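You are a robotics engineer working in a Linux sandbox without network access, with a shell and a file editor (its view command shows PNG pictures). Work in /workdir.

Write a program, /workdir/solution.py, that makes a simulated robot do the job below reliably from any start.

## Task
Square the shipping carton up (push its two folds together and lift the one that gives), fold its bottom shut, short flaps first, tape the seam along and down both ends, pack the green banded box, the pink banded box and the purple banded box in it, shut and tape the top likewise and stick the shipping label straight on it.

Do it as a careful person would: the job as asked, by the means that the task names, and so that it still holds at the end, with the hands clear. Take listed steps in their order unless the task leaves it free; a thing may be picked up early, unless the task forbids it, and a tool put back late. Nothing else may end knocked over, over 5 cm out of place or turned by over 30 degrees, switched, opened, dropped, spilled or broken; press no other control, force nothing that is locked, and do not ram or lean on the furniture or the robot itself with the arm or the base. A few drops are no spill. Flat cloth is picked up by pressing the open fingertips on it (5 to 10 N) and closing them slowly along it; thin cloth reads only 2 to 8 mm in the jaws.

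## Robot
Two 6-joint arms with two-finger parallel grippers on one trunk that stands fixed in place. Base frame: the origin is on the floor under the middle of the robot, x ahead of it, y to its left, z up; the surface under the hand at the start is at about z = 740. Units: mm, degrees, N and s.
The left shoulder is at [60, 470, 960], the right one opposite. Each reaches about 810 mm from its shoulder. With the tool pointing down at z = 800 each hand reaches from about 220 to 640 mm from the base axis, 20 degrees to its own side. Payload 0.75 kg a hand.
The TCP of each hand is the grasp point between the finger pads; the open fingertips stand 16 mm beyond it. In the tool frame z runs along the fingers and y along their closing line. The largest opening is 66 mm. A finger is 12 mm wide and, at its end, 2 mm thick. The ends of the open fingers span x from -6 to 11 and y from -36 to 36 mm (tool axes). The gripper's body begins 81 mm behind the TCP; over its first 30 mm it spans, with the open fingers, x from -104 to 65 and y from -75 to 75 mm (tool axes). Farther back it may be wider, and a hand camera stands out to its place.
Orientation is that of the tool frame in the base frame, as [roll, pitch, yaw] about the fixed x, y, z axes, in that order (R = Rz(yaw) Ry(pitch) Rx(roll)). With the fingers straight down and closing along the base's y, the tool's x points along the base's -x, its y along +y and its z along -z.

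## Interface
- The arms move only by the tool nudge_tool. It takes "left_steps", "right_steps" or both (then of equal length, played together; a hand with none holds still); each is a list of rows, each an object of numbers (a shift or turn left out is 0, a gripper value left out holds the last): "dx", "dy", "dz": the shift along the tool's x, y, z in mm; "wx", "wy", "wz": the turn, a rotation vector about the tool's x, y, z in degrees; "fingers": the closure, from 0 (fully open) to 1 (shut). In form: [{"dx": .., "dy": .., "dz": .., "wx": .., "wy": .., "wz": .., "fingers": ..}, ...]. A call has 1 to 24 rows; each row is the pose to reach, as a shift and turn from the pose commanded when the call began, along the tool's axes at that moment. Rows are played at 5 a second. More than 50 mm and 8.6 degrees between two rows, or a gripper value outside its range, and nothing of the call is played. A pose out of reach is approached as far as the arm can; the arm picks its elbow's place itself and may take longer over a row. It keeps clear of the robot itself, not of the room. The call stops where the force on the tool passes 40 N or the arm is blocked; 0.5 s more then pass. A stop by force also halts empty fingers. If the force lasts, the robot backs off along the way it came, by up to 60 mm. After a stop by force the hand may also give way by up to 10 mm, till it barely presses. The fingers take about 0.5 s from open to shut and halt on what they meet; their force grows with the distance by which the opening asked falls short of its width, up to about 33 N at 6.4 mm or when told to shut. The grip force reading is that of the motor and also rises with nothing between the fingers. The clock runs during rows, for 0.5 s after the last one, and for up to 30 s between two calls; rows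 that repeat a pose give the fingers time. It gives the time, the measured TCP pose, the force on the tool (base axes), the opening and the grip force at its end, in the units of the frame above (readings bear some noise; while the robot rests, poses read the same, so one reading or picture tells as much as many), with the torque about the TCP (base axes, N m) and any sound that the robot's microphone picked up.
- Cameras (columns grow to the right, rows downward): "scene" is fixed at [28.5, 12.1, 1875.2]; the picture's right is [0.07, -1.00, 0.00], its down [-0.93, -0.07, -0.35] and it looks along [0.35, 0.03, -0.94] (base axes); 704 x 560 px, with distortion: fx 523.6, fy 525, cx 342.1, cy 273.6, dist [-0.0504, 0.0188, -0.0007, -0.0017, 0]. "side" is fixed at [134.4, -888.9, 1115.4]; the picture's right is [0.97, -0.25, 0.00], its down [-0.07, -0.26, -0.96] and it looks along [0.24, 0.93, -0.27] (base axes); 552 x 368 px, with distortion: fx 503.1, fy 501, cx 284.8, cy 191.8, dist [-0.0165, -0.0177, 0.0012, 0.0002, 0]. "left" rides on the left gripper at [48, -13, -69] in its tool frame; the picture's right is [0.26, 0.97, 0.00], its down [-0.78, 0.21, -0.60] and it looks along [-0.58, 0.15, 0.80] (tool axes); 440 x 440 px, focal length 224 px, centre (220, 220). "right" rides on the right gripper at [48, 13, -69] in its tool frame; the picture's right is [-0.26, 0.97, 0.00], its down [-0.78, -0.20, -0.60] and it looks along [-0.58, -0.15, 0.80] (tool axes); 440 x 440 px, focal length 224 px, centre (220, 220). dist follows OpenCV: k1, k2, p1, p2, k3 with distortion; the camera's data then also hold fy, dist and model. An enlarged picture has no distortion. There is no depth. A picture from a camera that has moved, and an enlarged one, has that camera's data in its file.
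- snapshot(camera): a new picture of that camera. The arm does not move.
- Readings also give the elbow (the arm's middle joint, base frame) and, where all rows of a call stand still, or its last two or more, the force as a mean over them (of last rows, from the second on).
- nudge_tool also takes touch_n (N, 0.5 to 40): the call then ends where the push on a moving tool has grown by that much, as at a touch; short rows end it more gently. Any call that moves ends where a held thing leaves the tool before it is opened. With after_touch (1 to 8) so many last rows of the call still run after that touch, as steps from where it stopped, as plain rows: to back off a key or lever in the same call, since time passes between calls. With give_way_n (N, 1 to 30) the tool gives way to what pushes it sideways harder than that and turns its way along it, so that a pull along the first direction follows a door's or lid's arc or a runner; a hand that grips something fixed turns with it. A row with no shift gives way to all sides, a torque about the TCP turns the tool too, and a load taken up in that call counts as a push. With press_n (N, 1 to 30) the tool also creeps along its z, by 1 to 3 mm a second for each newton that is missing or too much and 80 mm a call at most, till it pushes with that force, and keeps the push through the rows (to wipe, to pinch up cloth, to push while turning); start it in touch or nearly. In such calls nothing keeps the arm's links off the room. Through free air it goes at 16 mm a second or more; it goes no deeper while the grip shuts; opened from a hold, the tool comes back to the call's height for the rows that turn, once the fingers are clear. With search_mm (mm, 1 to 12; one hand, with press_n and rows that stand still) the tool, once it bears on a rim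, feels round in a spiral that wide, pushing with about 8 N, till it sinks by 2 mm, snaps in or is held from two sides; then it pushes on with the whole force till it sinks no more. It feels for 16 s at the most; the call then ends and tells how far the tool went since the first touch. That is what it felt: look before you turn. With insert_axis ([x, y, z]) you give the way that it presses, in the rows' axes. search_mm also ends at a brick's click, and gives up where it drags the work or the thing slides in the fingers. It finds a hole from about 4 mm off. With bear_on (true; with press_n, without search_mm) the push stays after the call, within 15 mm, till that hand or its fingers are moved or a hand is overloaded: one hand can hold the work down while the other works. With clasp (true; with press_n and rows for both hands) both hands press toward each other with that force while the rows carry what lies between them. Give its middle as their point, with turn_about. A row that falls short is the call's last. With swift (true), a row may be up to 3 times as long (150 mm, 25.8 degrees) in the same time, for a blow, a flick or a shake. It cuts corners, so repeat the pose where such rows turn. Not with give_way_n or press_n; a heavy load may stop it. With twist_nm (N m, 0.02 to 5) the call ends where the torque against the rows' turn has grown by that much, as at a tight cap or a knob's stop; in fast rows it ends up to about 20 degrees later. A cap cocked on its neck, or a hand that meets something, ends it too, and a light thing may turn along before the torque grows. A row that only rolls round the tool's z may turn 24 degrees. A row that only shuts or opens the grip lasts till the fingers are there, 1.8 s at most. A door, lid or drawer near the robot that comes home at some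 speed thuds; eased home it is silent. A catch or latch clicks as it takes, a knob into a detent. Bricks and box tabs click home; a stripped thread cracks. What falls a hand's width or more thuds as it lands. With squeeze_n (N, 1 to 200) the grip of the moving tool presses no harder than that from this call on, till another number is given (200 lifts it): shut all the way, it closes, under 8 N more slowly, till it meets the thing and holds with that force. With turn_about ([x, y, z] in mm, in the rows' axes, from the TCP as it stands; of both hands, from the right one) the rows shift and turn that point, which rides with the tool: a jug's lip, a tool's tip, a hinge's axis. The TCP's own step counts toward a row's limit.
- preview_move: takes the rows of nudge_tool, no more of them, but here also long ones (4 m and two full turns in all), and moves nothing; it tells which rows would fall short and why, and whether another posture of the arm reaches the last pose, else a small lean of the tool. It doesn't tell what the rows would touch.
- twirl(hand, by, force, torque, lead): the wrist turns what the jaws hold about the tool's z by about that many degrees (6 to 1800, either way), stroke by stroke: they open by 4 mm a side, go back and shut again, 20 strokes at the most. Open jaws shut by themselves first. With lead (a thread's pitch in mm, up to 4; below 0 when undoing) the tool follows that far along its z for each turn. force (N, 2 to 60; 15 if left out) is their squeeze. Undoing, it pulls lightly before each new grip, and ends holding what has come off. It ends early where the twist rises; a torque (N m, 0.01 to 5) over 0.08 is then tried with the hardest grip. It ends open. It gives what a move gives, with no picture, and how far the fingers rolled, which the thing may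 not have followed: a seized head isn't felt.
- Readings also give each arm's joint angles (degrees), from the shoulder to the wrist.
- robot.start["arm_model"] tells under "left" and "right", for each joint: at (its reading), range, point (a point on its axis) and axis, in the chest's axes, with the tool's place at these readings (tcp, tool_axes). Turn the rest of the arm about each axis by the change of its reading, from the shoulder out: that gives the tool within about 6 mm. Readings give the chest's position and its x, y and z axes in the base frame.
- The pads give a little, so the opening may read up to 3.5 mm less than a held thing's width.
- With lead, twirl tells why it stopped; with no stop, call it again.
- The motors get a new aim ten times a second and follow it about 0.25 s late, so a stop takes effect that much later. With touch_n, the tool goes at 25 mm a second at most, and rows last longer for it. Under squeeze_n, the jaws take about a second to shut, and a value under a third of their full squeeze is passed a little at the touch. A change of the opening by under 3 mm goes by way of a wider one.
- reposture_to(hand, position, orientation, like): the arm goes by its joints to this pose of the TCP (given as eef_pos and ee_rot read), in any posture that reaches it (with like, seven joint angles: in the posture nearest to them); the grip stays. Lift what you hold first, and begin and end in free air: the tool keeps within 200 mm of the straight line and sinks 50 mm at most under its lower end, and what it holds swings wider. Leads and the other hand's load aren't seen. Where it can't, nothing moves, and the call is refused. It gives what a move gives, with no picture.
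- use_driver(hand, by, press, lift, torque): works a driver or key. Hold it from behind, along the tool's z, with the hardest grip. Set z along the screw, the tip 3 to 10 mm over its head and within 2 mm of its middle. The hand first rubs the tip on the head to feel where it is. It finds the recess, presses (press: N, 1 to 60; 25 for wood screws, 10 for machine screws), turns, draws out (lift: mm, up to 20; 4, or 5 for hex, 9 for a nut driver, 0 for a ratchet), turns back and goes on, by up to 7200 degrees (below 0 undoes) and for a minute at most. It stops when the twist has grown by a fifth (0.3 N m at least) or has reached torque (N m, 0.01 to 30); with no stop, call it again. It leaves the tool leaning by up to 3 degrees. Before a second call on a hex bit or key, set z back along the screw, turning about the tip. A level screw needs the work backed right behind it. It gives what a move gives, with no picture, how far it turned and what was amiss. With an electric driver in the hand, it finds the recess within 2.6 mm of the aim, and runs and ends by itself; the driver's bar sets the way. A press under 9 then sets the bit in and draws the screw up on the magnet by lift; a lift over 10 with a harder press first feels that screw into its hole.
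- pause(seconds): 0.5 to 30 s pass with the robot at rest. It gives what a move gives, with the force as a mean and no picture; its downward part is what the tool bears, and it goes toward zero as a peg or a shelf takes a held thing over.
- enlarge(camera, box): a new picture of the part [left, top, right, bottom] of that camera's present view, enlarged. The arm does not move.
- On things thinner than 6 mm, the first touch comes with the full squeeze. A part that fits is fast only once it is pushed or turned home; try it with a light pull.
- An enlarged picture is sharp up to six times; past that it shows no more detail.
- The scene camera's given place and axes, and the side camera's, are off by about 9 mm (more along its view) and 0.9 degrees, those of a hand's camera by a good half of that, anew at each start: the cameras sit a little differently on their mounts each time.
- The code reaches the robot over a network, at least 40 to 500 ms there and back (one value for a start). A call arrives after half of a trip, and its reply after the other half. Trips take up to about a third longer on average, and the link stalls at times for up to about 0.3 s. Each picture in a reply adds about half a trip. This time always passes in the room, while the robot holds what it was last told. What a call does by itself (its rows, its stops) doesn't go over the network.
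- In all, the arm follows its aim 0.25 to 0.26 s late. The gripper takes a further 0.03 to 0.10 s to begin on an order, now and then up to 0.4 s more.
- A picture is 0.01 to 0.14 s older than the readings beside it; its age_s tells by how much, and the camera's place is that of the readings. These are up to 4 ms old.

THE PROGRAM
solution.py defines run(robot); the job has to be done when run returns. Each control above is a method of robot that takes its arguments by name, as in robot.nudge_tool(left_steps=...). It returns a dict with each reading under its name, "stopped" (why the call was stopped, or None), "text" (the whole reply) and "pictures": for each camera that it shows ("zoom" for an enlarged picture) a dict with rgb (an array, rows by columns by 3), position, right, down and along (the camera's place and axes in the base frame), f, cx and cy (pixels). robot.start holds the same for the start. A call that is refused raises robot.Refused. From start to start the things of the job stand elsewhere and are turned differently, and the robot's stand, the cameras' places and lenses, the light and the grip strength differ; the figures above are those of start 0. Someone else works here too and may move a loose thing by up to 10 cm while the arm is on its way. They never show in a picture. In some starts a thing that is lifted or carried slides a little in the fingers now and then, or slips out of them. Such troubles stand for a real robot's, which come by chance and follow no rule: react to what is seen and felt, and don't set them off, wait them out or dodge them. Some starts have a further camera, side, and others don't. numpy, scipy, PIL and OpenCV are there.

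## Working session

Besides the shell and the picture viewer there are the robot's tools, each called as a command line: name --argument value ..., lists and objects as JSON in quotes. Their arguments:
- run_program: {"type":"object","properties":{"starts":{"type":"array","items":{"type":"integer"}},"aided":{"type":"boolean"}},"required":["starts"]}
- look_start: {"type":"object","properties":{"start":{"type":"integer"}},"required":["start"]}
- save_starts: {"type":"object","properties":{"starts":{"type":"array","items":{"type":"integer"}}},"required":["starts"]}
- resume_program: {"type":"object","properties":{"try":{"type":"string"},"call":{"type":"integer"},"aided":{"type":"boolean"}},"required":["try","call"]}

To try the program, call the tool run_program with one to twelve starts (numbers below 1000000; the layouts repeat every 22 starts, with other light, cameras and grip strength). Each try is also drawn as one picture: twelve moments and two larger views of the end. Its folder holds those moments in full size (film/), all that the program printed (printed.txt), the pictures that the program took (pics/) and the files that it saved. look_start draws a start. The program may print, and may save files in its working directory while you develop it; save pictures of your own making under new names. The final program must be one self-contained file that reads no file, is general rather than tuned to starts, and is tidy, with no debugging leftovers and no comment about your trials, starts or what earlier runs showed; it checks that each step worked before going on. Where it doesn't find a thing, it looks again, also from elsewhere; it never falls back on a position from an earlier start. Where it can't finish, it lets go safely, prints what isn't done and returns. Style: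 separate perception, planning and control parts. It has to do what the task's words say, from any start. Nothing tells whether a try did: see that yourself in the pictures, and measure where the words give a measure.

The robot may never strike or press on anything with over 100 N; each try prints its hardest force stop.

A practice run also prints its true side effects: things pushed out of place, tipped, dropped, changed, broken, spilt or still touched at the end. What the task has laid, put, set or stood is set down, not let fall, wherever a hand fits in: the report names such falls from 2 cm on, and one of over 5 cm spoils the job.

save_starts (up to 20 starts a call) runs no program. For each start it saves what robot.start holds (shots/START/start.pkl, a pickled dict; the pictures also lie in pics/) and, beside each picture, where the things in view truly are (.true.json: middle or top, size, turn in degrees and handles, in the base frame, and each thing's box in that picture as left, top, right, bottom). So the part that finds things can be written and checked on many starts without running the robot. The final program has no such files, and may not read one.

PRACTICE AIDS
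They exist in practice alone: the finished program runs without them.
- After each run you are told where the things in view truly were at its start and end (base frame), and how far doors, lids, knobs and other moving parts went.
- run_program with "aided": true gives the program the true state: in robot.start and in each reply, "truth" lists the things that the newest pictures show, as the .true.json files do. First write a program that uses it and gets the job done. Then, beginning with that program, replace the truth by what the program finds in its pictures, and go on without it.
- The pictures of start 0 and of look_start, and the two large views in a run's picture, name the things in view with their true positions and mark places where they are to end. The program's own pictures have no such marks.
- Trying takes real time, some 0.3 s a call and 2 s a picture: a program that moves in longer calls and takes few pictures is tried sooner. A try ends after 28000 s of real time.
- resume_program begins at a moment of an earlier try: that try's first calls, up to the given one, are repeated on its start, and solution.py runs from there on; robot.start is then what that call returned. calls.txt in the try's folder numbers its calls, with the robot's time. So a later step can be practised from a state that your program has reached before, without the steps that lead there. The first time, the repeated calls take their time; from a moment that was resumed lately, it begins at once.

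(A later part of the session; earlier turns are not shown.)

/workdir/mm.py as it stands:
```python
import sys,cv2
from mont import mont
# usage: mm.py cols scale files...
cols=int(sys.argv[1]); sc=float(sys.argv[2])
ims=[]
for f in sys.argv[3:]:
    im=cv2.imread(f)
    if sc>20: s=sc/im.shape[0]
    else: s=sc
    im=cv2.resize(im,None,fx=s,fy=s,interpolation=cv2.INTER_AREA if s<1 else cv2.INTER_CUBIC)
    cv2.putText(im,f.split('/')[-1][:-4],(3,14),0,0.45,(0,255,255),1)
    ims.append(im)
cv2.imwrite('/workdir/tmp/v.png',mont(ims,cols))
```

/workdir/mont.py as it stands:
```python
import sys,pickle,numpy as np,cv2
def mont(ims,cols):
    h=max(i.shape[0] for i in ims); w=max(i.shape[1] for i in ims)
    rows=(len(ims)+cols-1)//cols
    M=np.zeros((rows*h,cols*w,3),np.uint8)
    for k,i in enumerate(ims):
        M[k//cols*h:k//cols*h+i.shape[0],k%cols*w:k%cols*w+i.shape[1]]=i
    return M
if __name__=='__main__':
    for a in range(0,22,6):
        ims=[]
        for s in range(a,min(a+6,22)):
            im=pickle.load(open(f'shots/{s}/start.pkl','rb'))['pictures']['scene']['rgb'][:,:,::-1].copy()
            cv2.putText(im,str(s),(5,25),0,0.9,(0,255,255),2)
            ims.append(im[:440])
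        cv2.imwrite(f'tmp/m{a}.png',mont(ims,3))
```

```bash
cd /workdir; cmp solution.py old/final_087.py && echo same; ls runs/087_start241/pics | grep png | tr '\n' ' ' | cut -c1-1500; echo; sed -n 120,200p runs/087_start241/calls.txt | tr '\n' ';' | cut -c1-2500
```

```text
same
000_left.png 000_right.png 000_scene.png 000_side.png 002_zoom.png 005_left.png 007_left.png 010_left.png 012_left.png 017_left.png 020_left.png 022_left.png 025_left.png 029_right.png 032_right.png 034_right.png 037_right.png 040_right.png 043_right.png 045_right.png 048_right.png 051_zoom.png 054_zoom.png 055_zoom.png 058_zoom.png 060_zoom.png 076_zoom.png 078_zoom.png 105_zoom.png 108_zoom.png 110_zoom.png 122_zoom.png 123_zoom.png 125_zoom.png 133_zoom.png 135_zoom.png 147_zoom.png 148_zoom.png 150_zoom.png 164_zoom.png 166_right.png 168_right.png 176_zoom.png 179_zoom.png 191_zoom.png 203_zoom.png 213_zoom.png 236_zoom.png 238_zoom.png 250_zoom.png 252_right.png 254_right.png 263_zoom.png 266_zoom.png 274_zoom.png 286_zoom.png 298_zoom.png 321_zoom.png 322_zoom.png 323_left.png 325_zoom.png 335_zoom.png 337_right.png 340_right.png 348_zoom.png 351_zoom.png 362_zoom.png 374_zoom.png 386_zoom.png 410_zoom.png 411_zoom.png 412_left.png 413_right.png 415_zoom.png 424_zoom.png 426_right.png 428_right.png 435_zoom.png 438_zoom.png 445_zoom.png 457_zoom.png 467_zoom.png 490_zoom.png 491_zoom.png 492_left.png 493_right.png 496_zoom.png 507_zoom.png 509_right.png 511_right.png 520_zoom.png 524_zoom.png 534_zoom.png 545_zoom.png 554_zoom.png 

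120 333.7 s nudge_tool;121 335.1 s nudge_tool;122 336.4 s nudge_tool;123 337.8 s nudge_tool;124 340.3 s nudge_tool;125 346.1 s nudge_tool;126 347.7 s nudge_tool;127 350.0 s nudge_tool;128 351.9 s nudge_tool;129 353.2 s nudge_tool;130 357.4 s nudge_tool;131 357.9 s enlarge;132 363.7 s nudge_tool;133 364.1 s snapshot;134 366.8 s nudge_tool;135 367.3 s snapshot;136 368.9 s nudge_tool;137 370.2 s nudge_tool;138 372.2 s nudge_tool;139 374.1 s nudge_tool;140 379.3 s nudge_tool;141 382.4 s nudge_tool;142 382.9 s enlarge;143 387.1 s nudge_tool;144 390.5 s nudge_tool;145 390.9 s enlarge;146 392.5 s nudge_tool;147 393.8 s nudge_tool;148 395.2 s nudge_tool;149 398.5 s nudge_tool;150 400.4 s nudge_tool;151 401.9 s nudge_tool;152 403.1 s nudge_tool;153 404.2 s nudge_tool;154 408.2 s nudge_tool;155 409.3 s nudge_tool;156 409.8 s enlarge;157 412.2 s nudge_tool;158 413.5 s nudge_tool;159 414.9 s nudge_tool;160 416.4 s nudge_tool;161 417.8 s nudge_tool;162 419.9 s nudge_tool;163 422.3 s nudge_tool;164 424.2 s nudge_tool;165 426.2 s nudge_tool;166 429.1 s nudge_tool;167 429.6 s enlarge;168 432.1 s nudge_tool;169 433.8 s nudge_tool;170 435.1 s nudge_tool;171 437.3 s nudge_tool;172 439.6 s nudge_tool;173 441.8 s nudge_tool;174 443.9 s nudge_tool;175 446.9 s nudge_tool;176 447.3 s enlarge;177 449.9 s nudge_tool;178 451.6 s nudge_tool;179 453.1 s nudge_tool;180 455.2 s nudge_tool;181 457.6 s nudge_tool;182 459.8 s nudge_tool;183 462.0 s nudge_tool;184 467.1 s nudge_tool;185 468.9 s nudge_tool;186 472.2 s nudge_tool;187 475.3 s nudge_tool;188 477.0 s nudge_tool;189 482.8 s nudge_tool;190 484.1 s nudge_tool;191 489.2 s nudge_tool;192 490.6 s nudge_tool;193 492.3 s nudge_tool;194 495.5 s nudge_tool;195 499.2 s nudge_tool;196 505.1 s nudge_tool;197 505.5 s enlarge;198 510.0 s nudge_tool;199 510.4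 s enlarge;200 512.3 s nudge_tool;
```

View /workdir/runs/087_start241/film.png

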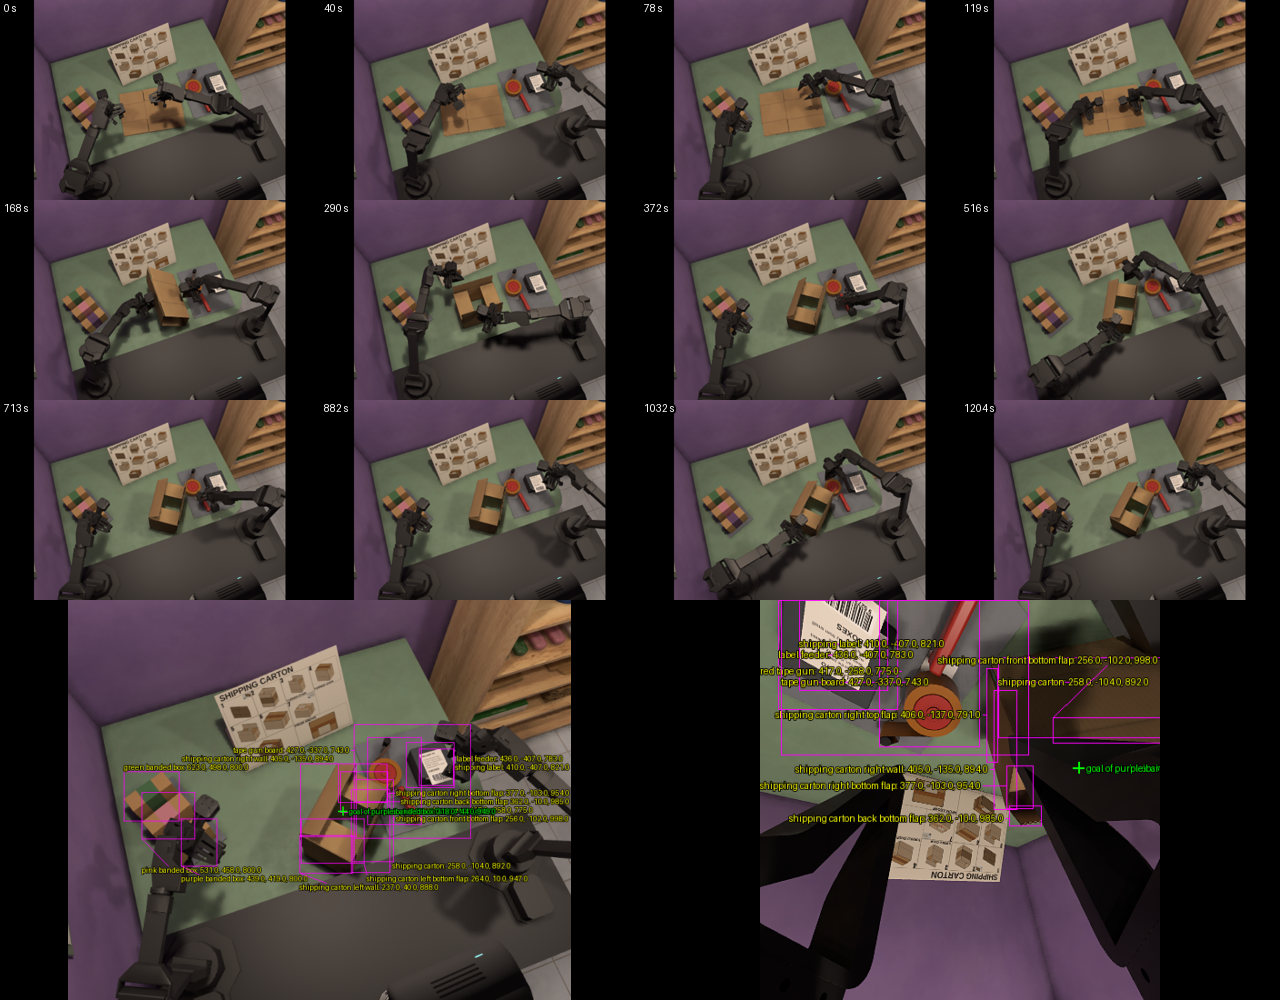

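```bash
cd /workdir && sed -n 1,215p src/c_perception.py
```

```text
# ---------------------------------------------------------------------------
# Perception: fitting the outlines of the things to pictures
# ---------------------------------------------------------------------------
def camera_pose(picture):
    axes = np.c_[picture["right"], picture["down"], picture["along"]]
    return Pose(picture["position"], Rotation.from_matrix(axes).as_matrix())


def nudged(pose, change):
    """A pose shifted and turned in its own axes by six small numbers."""
    return pose @ Pose(change[:3], from_rotvec(change[3:6]))


class View:
    """A picture without distortion, the pose of its camera, and which of its pixels show the robot."""

    def __init__(self, picture, camera):
        self.camera, self.focal, self.centre = camera, picture["f"], vec(picture["cx"], picture["cy"]) - 0.5
        self.logs = np.log(cv2.GaussianBlur(picture["rgb"].astype(np.float32), (0, 0), 0.8) + 10)
        self.hidden = np.zeros(self.logs.shape[:2], np.uint8)

    def depth(self, points):
        return np.maximum((points - self.camera.p) @ self.camera.R[:, 2], 10.0)

    def project(self, points):
        across = (points - self.camera.p) @ self.camera.R[:, :2]
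        return self.centre + self.focal * across / self.depth(points)[..., None]

    def cover(self, solids):
        """The pixels that these solids take up."""
        mask = np.zeros_like(self.hidden)
        for solid in solids:
            hull = cv2.convexHull(np.clip(self.project(solid) * 8, -1e5, 1e5).round().astype(np.int32))
            cv2.fillConvexPoly(mask, hull, 1, shift=3)
        return mask

    def hide(self, solids, margin):
        self.hidden |= cv2.dilate(self.cover(solids), np.ones((2 * margin + 1,) * 2, np.uint8))

    def tint(self, mix):
        """The picture as a mix of the logarithms of red, green and blue, or as all three; NaN where hidden."""
        return np.where(self.hidden[..., None], np.float32(np.nan), self.logs) @ np.float32(mix)


def contrast(inner, outer, colours):
    """The step down from a thing to its background in one tint, or the size of the step in all colours."""
    return np.linalg.norm(inner - outer, axis=-1) if colours else inner - outer


def sample(image, pixels):
    """The values at these pixels (an array with two or three axes), NaN outside the image."""
    places = np.clip(pixels, -1e4, 1e4).astype(np.float32).reshape(len(pixels), -1, 2)
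    values = cv2.remap(image, places, None, cv2.INTER_LINEAR, borderValue=(np.nan,) * 4)
    return values.reshape(pixels.shape[:-1] + image.shape[2:])


BLEED = 0.5                     # pixels by which a bright thing seems larger than it is
WARM, BLUE = (1, -0.5, -0.5), (0, 0, 1)      # tints in which a thing stands out from what is round it
ANY_COLOUR = np.eye(3)
SHADOWLESS = ANY_COLOUR - 0.2                # all colours, with brightness counting for less than hue


class Outline:
    """Points along the silhouette of some solids in a view, and the edges that the picture shows near them."""

    def __init__(self, view, solids, spacing=6.0):
        self.view = view
        corners, ends, shares, start = np.vstack(solids), [], [], 0
        pixels = view.project(corners)
        for solid in solids:
            hull = start + cv2.convexHull(np.float32(pixels[start:start + len(solid)]), returnPoints=False)[:, 0]
            start += len(solid)
            for a, b in zip(hull, np.roll(hull, -1)):
                count = int(np.linalg.norm(corners[a] - corners[b]) / spacing + 0.3)
                ends += [(a, b)] * count
                shares += list((np.arange(count) + 0.5) / max(count, 1))
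        self.ends, self.shares = np.array(ends), np.array(shares)[:, None]
        along = pixels[self.ends[:, 1]] - pixels[self.ends[:, 0]]
        self.normals = along[:, ::-1] * (1, -1) / (np.linalg.norm(along, axis=1, keepdims=True) + 1e-9)
        beside = view.project(self.points(corners))[:, None] + self.normals[:, None] * vec(2, 4)[:, None]
        if np.linalg.matrix_rank(corners - corners[0], 0.1) > 2:        # a flat pattern shows its inner edges too
            self.keep(~(sample(np.float32(view.cover(solids)), beside) > 0.1).any(axis=1))
        self.total = len(self.ends)
        self.found = None

    def keep(self, chosen):
        self.ends, self.shares, self.normals = self.ends[chosen], self.shares[chosen], self.normals[chosen]

    def points(self, corners):
        return corners[self.ends[:, 0]] * (1 - self.shares) + corners[self.ends[:, 1]] * self.shares

    def seek(self, corners, image, reach):
        """Look `reach` mm to both sides of each point for the step down from the thing to its background."""
        points = self.points(corners)
        pixels, scale = self.view.project(points), self.view.focal / self.view.depth(points)
        offsets = np.linspace(-1, 1, 61) * np.maximum(reach * scale, 2.0)[:, None]
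        half = np.maximum(1.3, offsets[:, 1:2] - offsets[:, :1])
        inner, outer = (sample(image, pixels[:, None] + self.normals[:, None] * (offsets + s)[..., None])
                        for s in (-half, half))
        steps = contrast(inner, outer, image.ndim == 3)
        visible = np.isfinite(steps[:, 30])
        steps = np.nan_to_num(steps) * (1 - 0.25 * (reach > 5) * abs(np.linspace(-1, 1, 61)))
        best, rows = steps.argmax(axis=1), np.arange(len(points))
        self.visible = visible.sum()
        good = (visible | (reach > 5)) & (steps[rows, best] > 0.1) & (best > 0) & (best < 60)
        self.found = (pixels + self.normals * (offsets[rows, best][:, None] - BLEED * (image.ndim == 2)))[good]
        self.scale = scale[good]
        self.keep(good)
        return self

    def misfit(self, corners):
        """How far (mm) the points lie outside the edges that were found."""
        return ((self.view.project(self.points(corners)) - self.found) * self.normals).sum(axis=1) / self.scale


def robust_fit(misfit, guess, prior, spread, tolerance):
    """The numbers near `prior` that make most of the misfits smaller than the tolerance."""
    def cost(x):
        errors = misfit(x)
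        return np.r_[errors / np.sqrt(1 + (errors / tolerance) ** 2) / 3.0, (x - prior) / spread]
    return least_squares(cost, guess, max_nfev=8).x


class Sighting:
    """A fitted thing: its numbers, the share of its outline that was in sight and the share of that which fits."""

    def __init__(self, numbers, in_sight, fitting):
        self.numbers, self.in_sight, self.fitting = numbers, in_sight, fitting

    def sure(self, in_sight=0.45, fitting=0.55):
        return self.in_sight >= in_sight and self.fitting >= fitting


def refine(view, model, guess, spread, tint=WARM, reaches=(14, 7, 4, 3)):
    """Fit model(numbers) -> solids to the view, from a guess that is about as close as the first reach."""
    image, numbers = view.tint(tint), np.array(guess, float)
    for reach in reaches:
        solids = model(numbers)
        outline = Outline(view, solids).seek(np.vstack(solids), image, reach)
        if len(outline.ends) < 8:
            return Sighting(numbers, 0.0, 0.0)
        numbers = robust_fit(lambda x: outline.misfit(np.vstack(model(x))), numbers, guess, spread, reach / 3)
    close = np.abs(outline.misfit(np.vstack(model(numbers)))) < 2.0
    return Sighting(numbers, outline.visible / outline.total, close.sum() / outline.visible)


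def search(view, model, guess, shift, turn, tint=WARM, step=7.0, turn_step=4.0):
    """The best of the model's places (its numbers begin with x, y and azimuth) on a grid round a guess."""
    image = cv2.GaussianBlur(view.tint(tint), (0, 0), 1.0)
    offsets = np.arange(-(shift // step), shift // step + 1) * step
    grid = block(offsets, offsets, (0,))
    best = (-np.inf, None)
    for angle in np.arange(-(turn // turn_step), turn // turn_step + 1) * turn_step:
        numbers = np.array(guess, float)
        numbers[2] += angle
        solids = model(numbers)
        outline = Outline(view, solids, 12.0)
        points = outline.points(np.vstack(solids))
        pixels = view.project(points + grid[:, None])
        across = outline.normals * (0.8 * step * view.focal / view.depth(points))[:, None]
        steps = contrast(sample(image, pixels - across), sample(image, pixels + across), image.ndim == 3)
        scores = np.nan_to_num(np.tanh(steps / 0.4), nan=0.2).mean(axis=1)
        if scores.max() > best[0]:
            numbers[:2] += grid[scores.argmax(), :2]
            best = (scores.max(), numbers)
    return best[1]


def locate(view, model, guess, spread, shift, turn, tint=WARM):
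    """Find a thing that lies within `shift` mm and `turn` degrees of a guess."""
    return refine(view, model, search(view, model, guess, shift, turn, tint), spread, tint)


def flat_carton(numbers):
    return SLEEVE.model((*numbers, FLAT_SHEAR))


def locate_flat(view, guess, shift, turn):
    """Find the flat carton with a camera that is not calibrated yet: a fourth number tells how much nearer it seems."""
    toward = unit(view.camera.p - vec(*guess[:2], TABLE))
    return locate(view, lambda x: flat_carton(x[:3]) + toward * x[3], (*guess[:3], 0), (30, 30, 5, 20), shift, turn)


def confirm_carton(view, carton, place):
    """Fit the carton, of which much may be hidden, near a place that was measured just before."""
    return locate(view, carton.model, place, (20, 20, 8, 0.3), 21, 4)


def locate_carton(view, carton, guess, shift, turn):
    """Find the carton; while none of its flaps is folded its shear may be far from the guess too."""
    shears = [guess[3]]
    if carton.upper == carton.lower == OPEN and guess[3] > 20:
        shears += [guess[3] + change for change in (-9, -18, 9, 18)]
    if carton is SLEEVE and shift > 50:
        shears += [FLAT_SHEAR, 20, 35, 50, 65]
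    best = None
    for shear in shears:
        seen = locate(view, carton.model, (*guess[:3], shear), (20, 20, 8, 8), shift, turn)
        if best is None or seen.fitting > best.fitting:
            best = seen
        if best.fitting > 0.93:
            break
    return best


def standing_on(height, solids):
    """The model of a thing that stands level; its numbers are x, y, azimuth and, if given, how much higher it seems."""
    return lambda numbers: placed(level(numbers[0], numbers[1], height + sum(numbers[3:]), numbers[2]), solids)


gun_model, box_model = standing_on(BOARDS, GUN_SOLIDS), standing_on(BOARDS, BOX_TOP)
label_model = standing_on(FEEDER_TOP, LABEL_FACE)
```

```bash
cd /workdir && cmp solution.py old/final_087.py && echo same; python3 tmp/ver.py 087 tmp/v1.png 232 233 234 235 236 237; python3 tmp/ver.py 087 tmp/v2.png 238 239 240 242 243; ls -la tmp/v1.png tmp/v2.png; cat tmp/ver.py
```

```text
same
-rw-r--r-- 1 agent agent 3180015 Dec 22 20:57 tmp/v1.png
-rw-r--r-- 1 agent agent 2678730 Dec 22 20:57 tmp/v2.png
import sys,glob,os,re
from PIL import Image, ImageDraw
def pics(d):
    return sorted(glob.glob(d+'/pics/*.png'))
def sheet(dirs,out,S=300):
    rows=[]
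    for d in dirs:
        p=pics(d)
        names=[os.path.basename(x) for x in p]
        # tape checks: a left picture followed directly by a right one
        pairs=[(p[i],p[i+1]) for i in range(len(p)-1) if names[i].endswith('left.png') and names[i+1].endswith('right.png') and int(names[i][:3 if names[i][3]=='_' else 4])>100 and int(names[i+1].split('_')[0])-int(names[i].split('_')[0])==1]
        zs=[x for x in p if x.endswith('zoom.png')]
        row=[]
        if pairs: row+=list(pairs[0])
        if len(pairs)>1: row+=list(pairs[-1])
        row.append(zs[-1])
        rows.append((d,row))
    W=max(len(r) for _,r in rows)
    im=Image.new('RGB',(W*S,len(rows)*S))
    for j,(d,r) in enumerate(rows):
        for i,f in enumerate(r):
            a=Image.open(f).convert('RGB'); a.thumbnail((S,S),Image.LANCZOS)
            im.paste(a,(i*S,j*S))
            ImageDraw.Draw(im).text((i*S+3,j*S+3),d.split('start')[1]+' '+os.path.basename(f),fill=(255,255,0))
    im.save(out)
if __name__=='__main__':
    sheet([glob.glob('runs/%s_start%s'%(sys.argv[1],s))[0] for s in sys.argv[3:]],sys.argv[2])
```

View /workdir/tmp/v1.png

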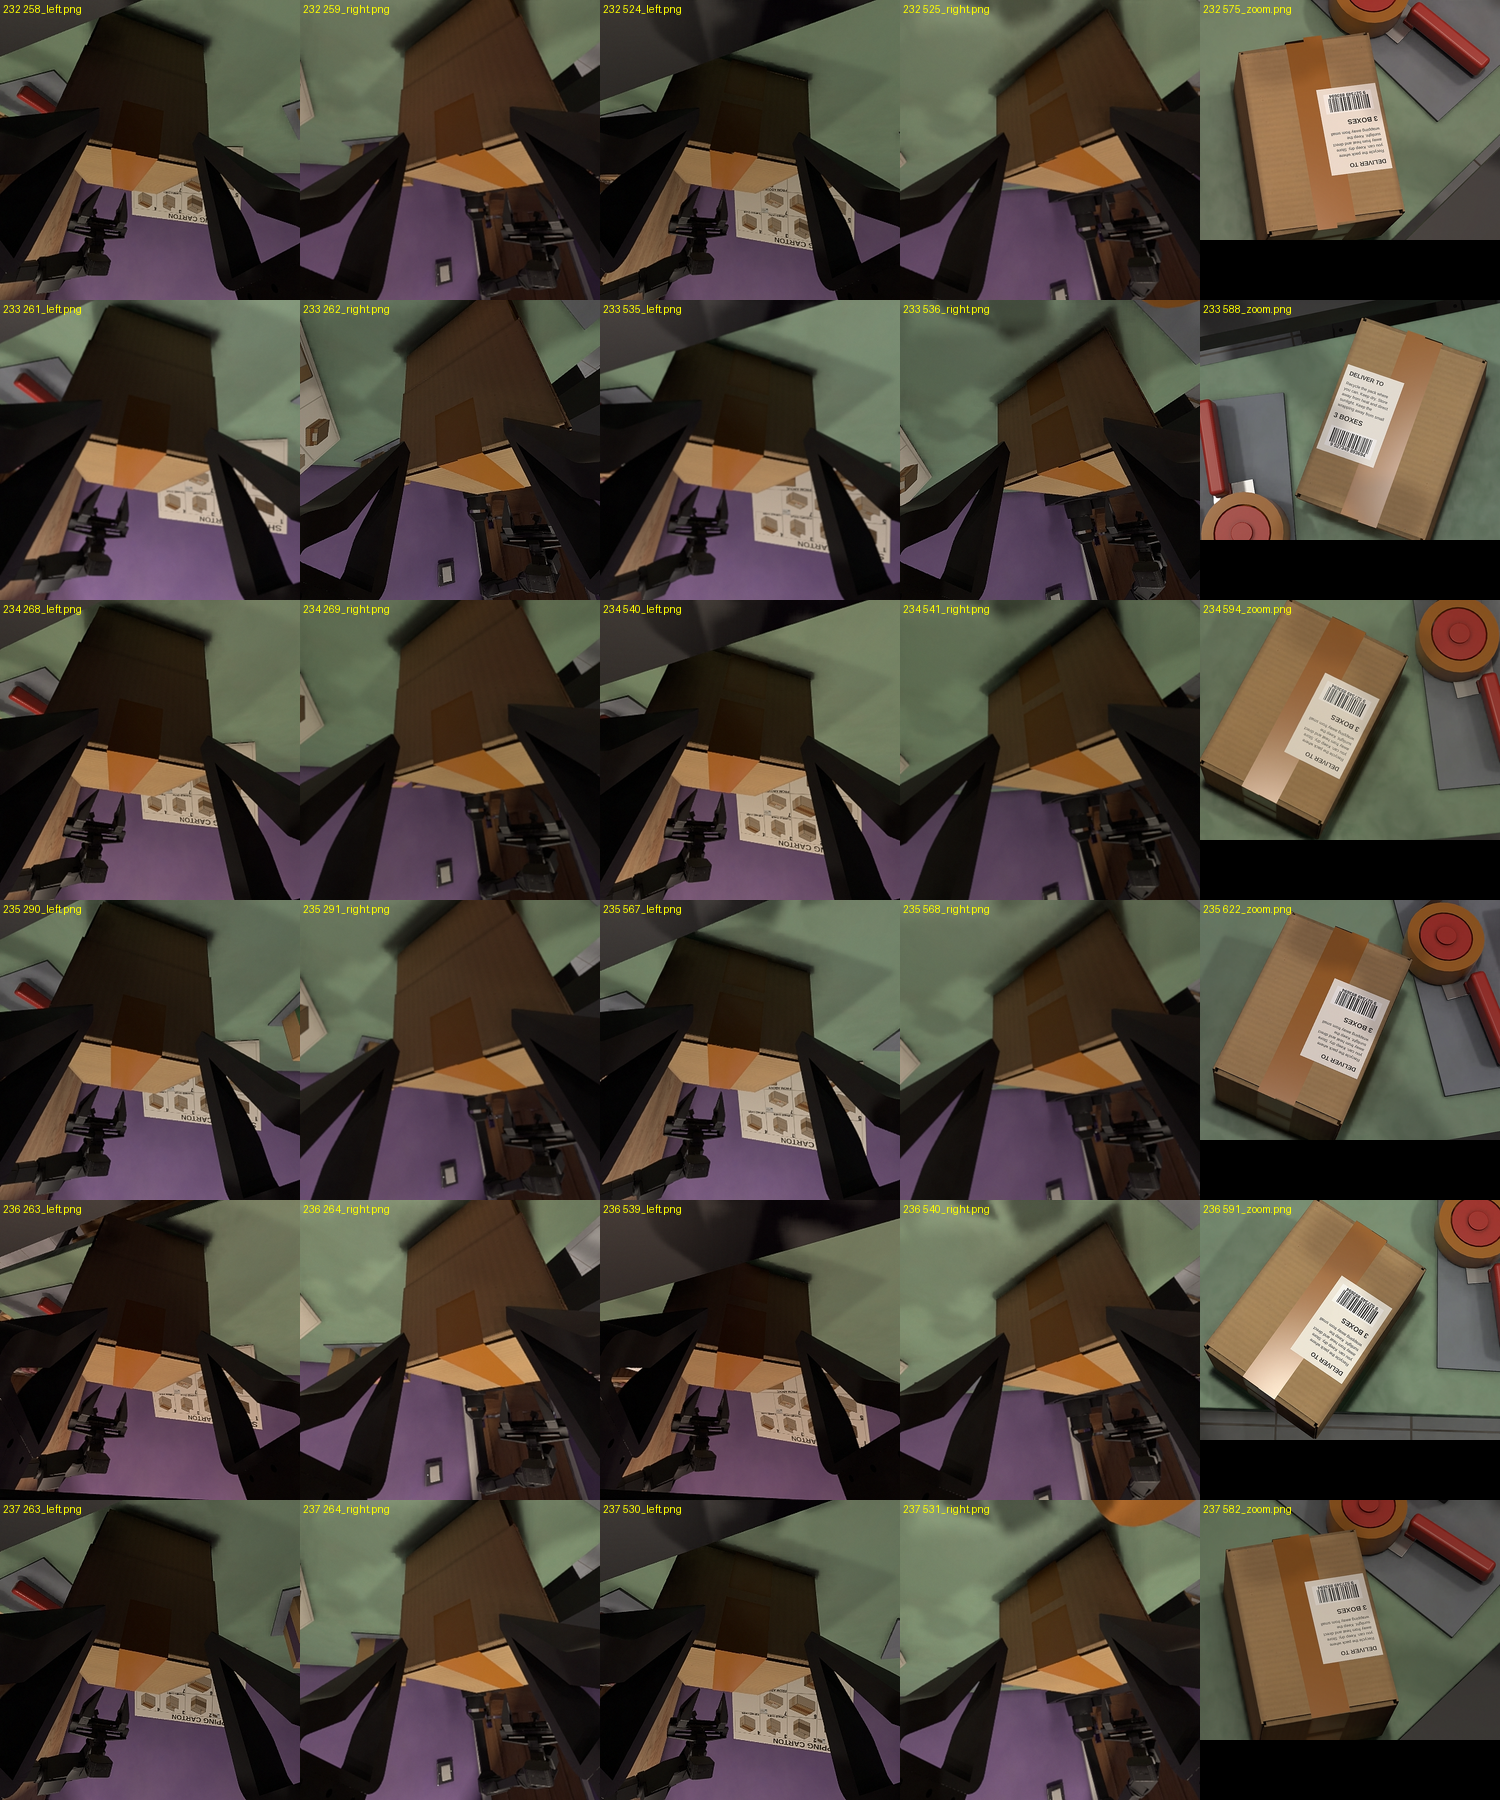

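View /workdir/tmp/v2.png

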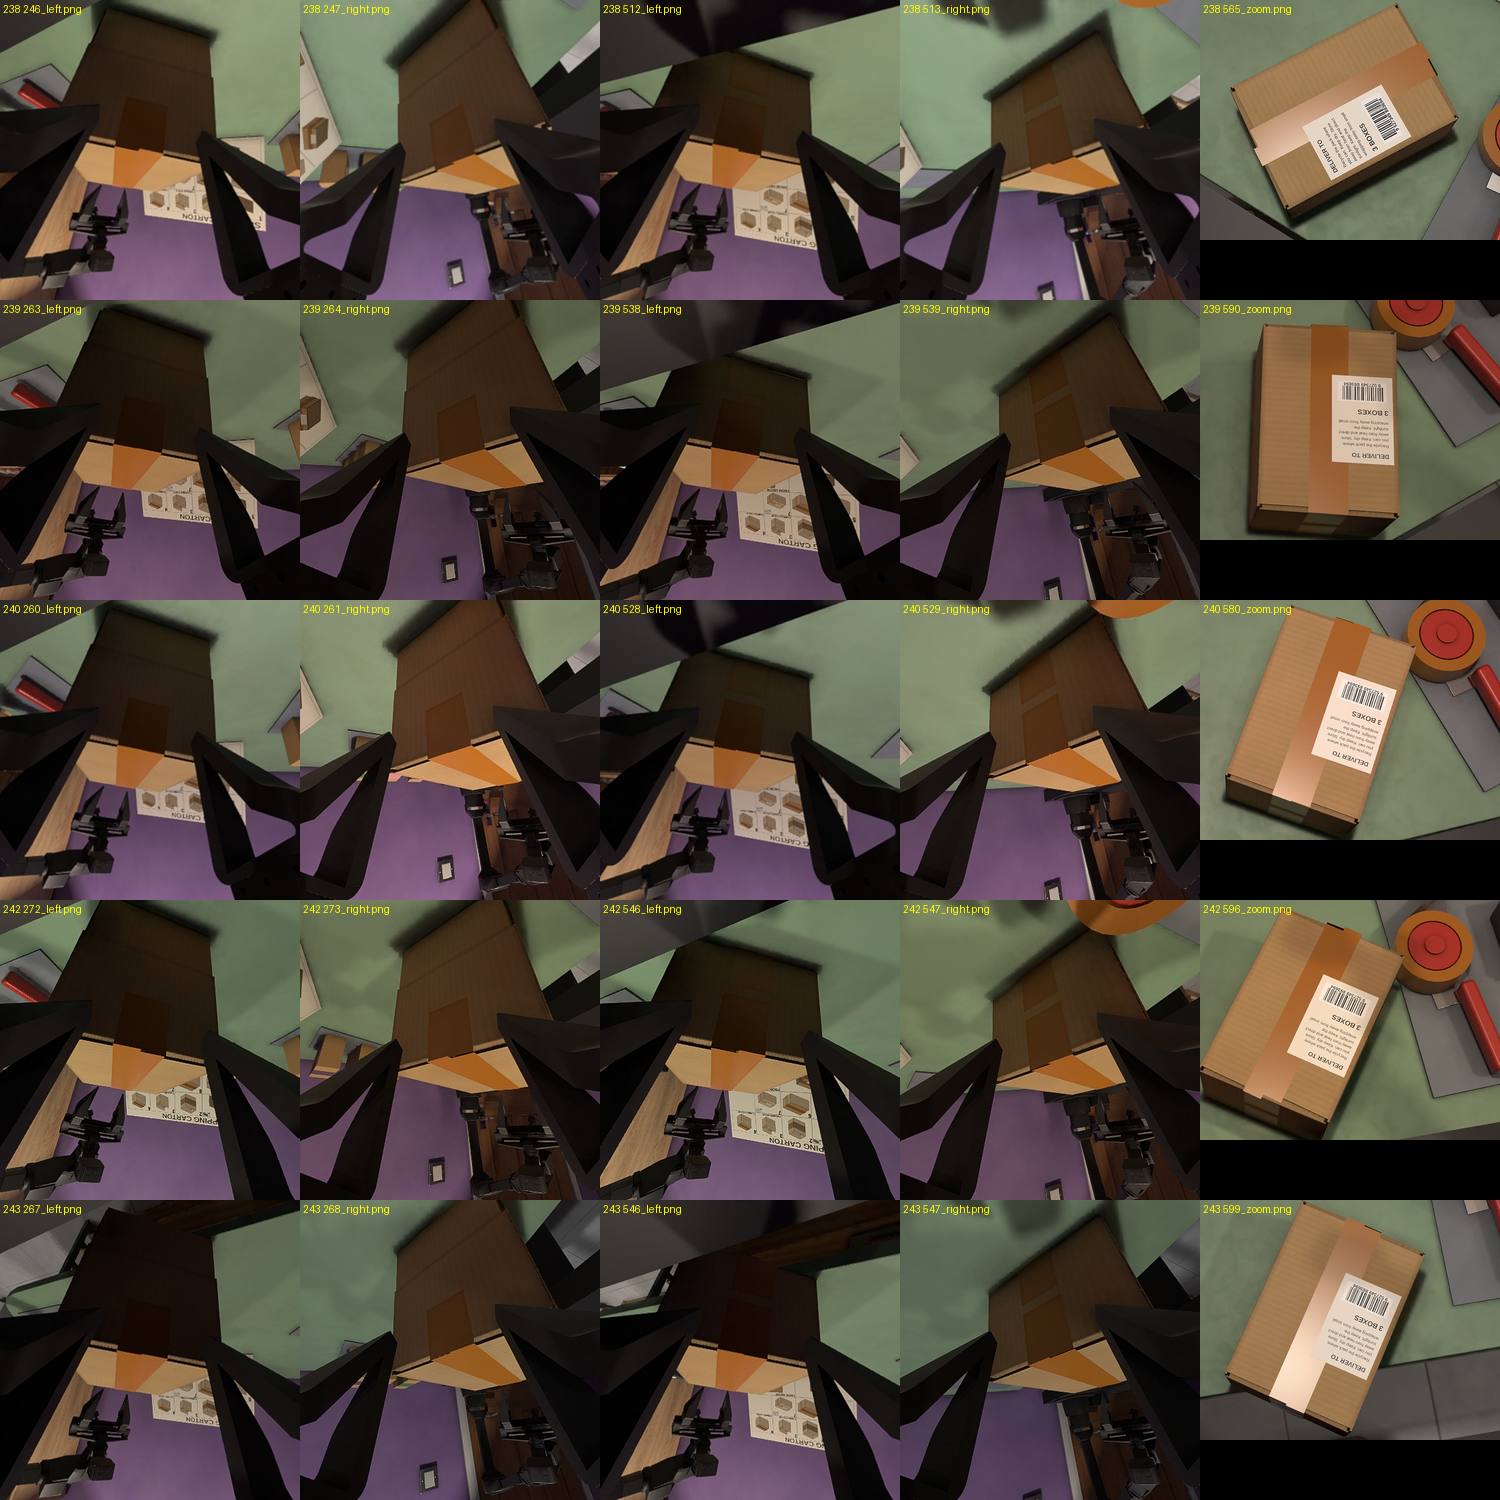

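```bash
cd /workdir && python3 mm.py 3 480 runs/087_start241/pics/133_zoom.png runs/087_start241/pics/135_zoom.png runs/087_start241/pics/147_zoom.png; ls runs/087_start241/pics | sed -n 1,60p | tr '\n' ' '; echo; cat runs/087_start241/printed.txt | head -30; grep -n "def fold_bottom" -A70 solution.py
```

```text
000_left.json 000_left.png 000_right.json 000_right.png 000_scene.json 000_scene.png 000_side.json 000_side.png 002_zoom.json 002_zoom.png 005_left.json 005_left.png 007_left.json 007_left.png 010_left.json 010_left.png 012_left.json 012_left.png 017_left.json 017_left.png 020_left.json 020_left.png 022_left.json 022_left.png 025_left.json 025_left.png 029_right.json 029_right.png 032_right.json 032_right.png 034_right.json 034_right.png 037_right.json 037_right.png 040_right.json 040_right.png 043_right.json 043_right.png 045_right.json 045_right.png 048_right.json 048_right.png 051_zoom.json 051_zoom.png 054_zoom.json 054_zoom.png 055_zoom.json 055_zoom.png 058_zoom.json 058_zoom.png 060_zoom.json 060_zoom.png 076_zoom.json 076_zoom.png 078_zoom.json 078_zoom.png 105_zoom.json 105_zoom.png 108_zoom.json 108_zoom.png 
Setback: the tape does not take
Setback: the tape does not take
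Setback: the tape does not take
Setback: the tape does not take
Setback: the tape does not take
Stopped while taping the bottom: the tape does not take.
Not done: taping the bottom; turning the carton over; packing the green banded box; packing the pink banded box; packing the purple banded box; folding the top shut; taping the top; sticking the label on.
1786:    def fold_bottom(self):
1787-        if self.carton.upper != SPRUNG:
1788-            self.bring(FOLDING_PLACE, 26)
1789-            self.fold_bottom_shorts()
1790-            self.bring(FOLDING_PLACE, 30)
1791-            self.fold_bottom_longs()
1792-        self.find_carton()
1793-
1794:    def fold_bottom_shorts(self):
1795-        """Bend the short flaps of the empty carton so far in that they stay level."""
1796-        motion = self.motion
1797-        pose = self.close_on(lambda pose: [on_short_flaps(pose, 0, gap=gap) for gap in (75, 32)])
1798-        motion.together([on_short_flaps(pose, angle, np.interp(angle, (0, 90), (2, 4)))
1799-                         for angle in np.linspace(0, 151, 11)], step=8, free=False)
1800-        motion.wait(24)
1801-        motion.together([on_short_flaps(pose, angle, 1, reach=34) for angle in (120, 100)]
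1802-                        + [on_short_flaps(pose, 70, reach=50), on_short_flaps(pose, 25, gap=30)], step=10, free=False)
1803-        motion.together([on_short_flaps(pose, 10, gap=75)])
1804-        self.carton, self.place[3] = Carton(SHORTS_IN, self.carton.lower), 90
1805-        self.rest()
1806-
1807:    def fold_bottom_longs(self):
1808-        def approach(pose):
1809-            pair, along = on_long_flaps(pose, 0, gap=30), pose.R @ X
1810-            return [shifted(pair, along * 150, along * -190), pair]
1811-        pose = self.close_on(approach)
1812-        self.motion.together([on_long_flaps(pose, angle, 4.5) for angle in range(0, 91, 15)], step=8, free=False)
1813-        self.crease_longs(pose, 18)
1814-
1815-    def crease_longs(self, pose, seconds):
1816-        """Keep the long flaps down so long that they stay well folded, and let go."""
1817-        motion, along = self.motion, pose.R @ X
1818-        motion.wait(seconds)
1819-        clear = on_long_flaps(pose, 45, gap=30)
1820-        motion.together([on_long_flaps(pose, 80, 1), on_long_flaps(pose, 60, 1), on_long_flaps(pose, 45), clear],
1821-                        step=10, free=False)
1822-        motion.together([shifted(clear, along * 150 + Z * 30, along * -170 + Z * 30)])
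1823-        self.carton = Carton(SPRUNG, self.carton.lower)
1824-        self.rest()
1825-
1826-    def fold_top(self):
1827-        if self.carton.upper != SPRUNG:
1828-            self.bring(PACKING_PLACE, 30)
1829-            self.fold_over_goods()
1830-        self.find_carton()
1831-
1832-    def fold_over_goods(self):
1833-        """Over the goods the short flaps cannot be overbent, so they are held down till a long flap lies on them."""
1834-        motion = self.motion
1835-
1836-        def on_shorts(pose, angle, force=0.0, gap=0.0):
1837-            return on_left_flap(pose, angle, force, gap), on_right_flap(pose, angle, force, gap)
1838-        pose = self.close_on(lambda pose: [shifted(on_shorts(pose, 0, gap=35), Z * 60 + pose.R @ X * 30, Z * 60),
1839-                                           on_shorts(pose, 0, gap=35)])
1840-        along = pose.R @ X
1841-        motion.together([on_shorts(pose, angle, 3) for angle in range(0, 61, 15)]
1842-                        + [on_shorts(pose, *step) for step in ((75, 4), (96, 8), (98, 13))], step=8, free=False)
1843-        for roll, width, side_force in ((48, 66, 0), (62, 54, 5), (68, 44, 5), (70, 34, 4)):
1844-            motion.move(left=on_left_flap(pose, 98, 13, 0, roll, width, side_force), step=6, turn=5, free=False)
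1845-        near = on_near_flap(pose, 45, gap=25)
1846-        motion.move(right=[on_right_flap(pose, 94, gap=3), on_right_flap(pose, 94, gap=30).shifted(along * -90),
1847-                           pose @ tip_at((-160, 60, 140), aim(0, 62)), near.shifted(along * -70), near], step=20, free=False)
1848-        motion.move(right=on_near_flap(pose, 58, 4), step=6, free=False)
1849-        loose = on_left_flap(pose, 96, 0, 2, 70, 60)
1850-        back = loose.shifted(loose.pose.R @ Z * -45)
1851-        motion.move(left=[on_left_flap(pose, 96, 0, 0, 70, 34), Stop(on_left_flap(pose, 96, 0, 0, 70, 46).pose)],
1852-                    step=8, free=False)
1853-        motion.move(left=[on_left_flap(pose, 96, 0, 0, 70, 48), loose, back, back.shifted(along * 60)], step=8, free=False)
1854-        motion.move(right=[on_near_flap(pose, *step) for step in ((65, 4.5), (75, 4.5), (90, 4.5), (90, 12))],
1855-                    step=8, free=False)
1856-        far = on_far_flap(pose, 0, gap=25)
1857-        motion.move(left=[far.shifted(along * 150), far])
1858-        motion.settle(["left"], 2)
1859-        motion.move(left=[on_far_flap(pose, angle, 4.5) for angle in range(0, 91, 15)], step=8, free=False)
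1860-        self.crease_longs(pose, 10)
1861-
1862-    # -- Taping
1863-    def seal(self):
1864-        """Tape the upper end's seam, and put the gun back."""
1865-        if not self.taped:
1866-            self.bring(TAPING_PLACE, 13, 17)
1867-            self.take_gun()
1868-            self.tape()
1869-            self.taped = True
1870-            self.leave_seam()
1871-            self.put_gun_back()
1872-        if gun_astray(self.find_gun(170), self.gun_home):
1873-            self.take_gun()
1874-            self.put_gun_back()
1875-            if gun_astray(self.find_gun(170), self.gun_home):
1876-                raise Trouble("the tape gun is not back in its place")
1877-        if self.gun_found is not None:
```

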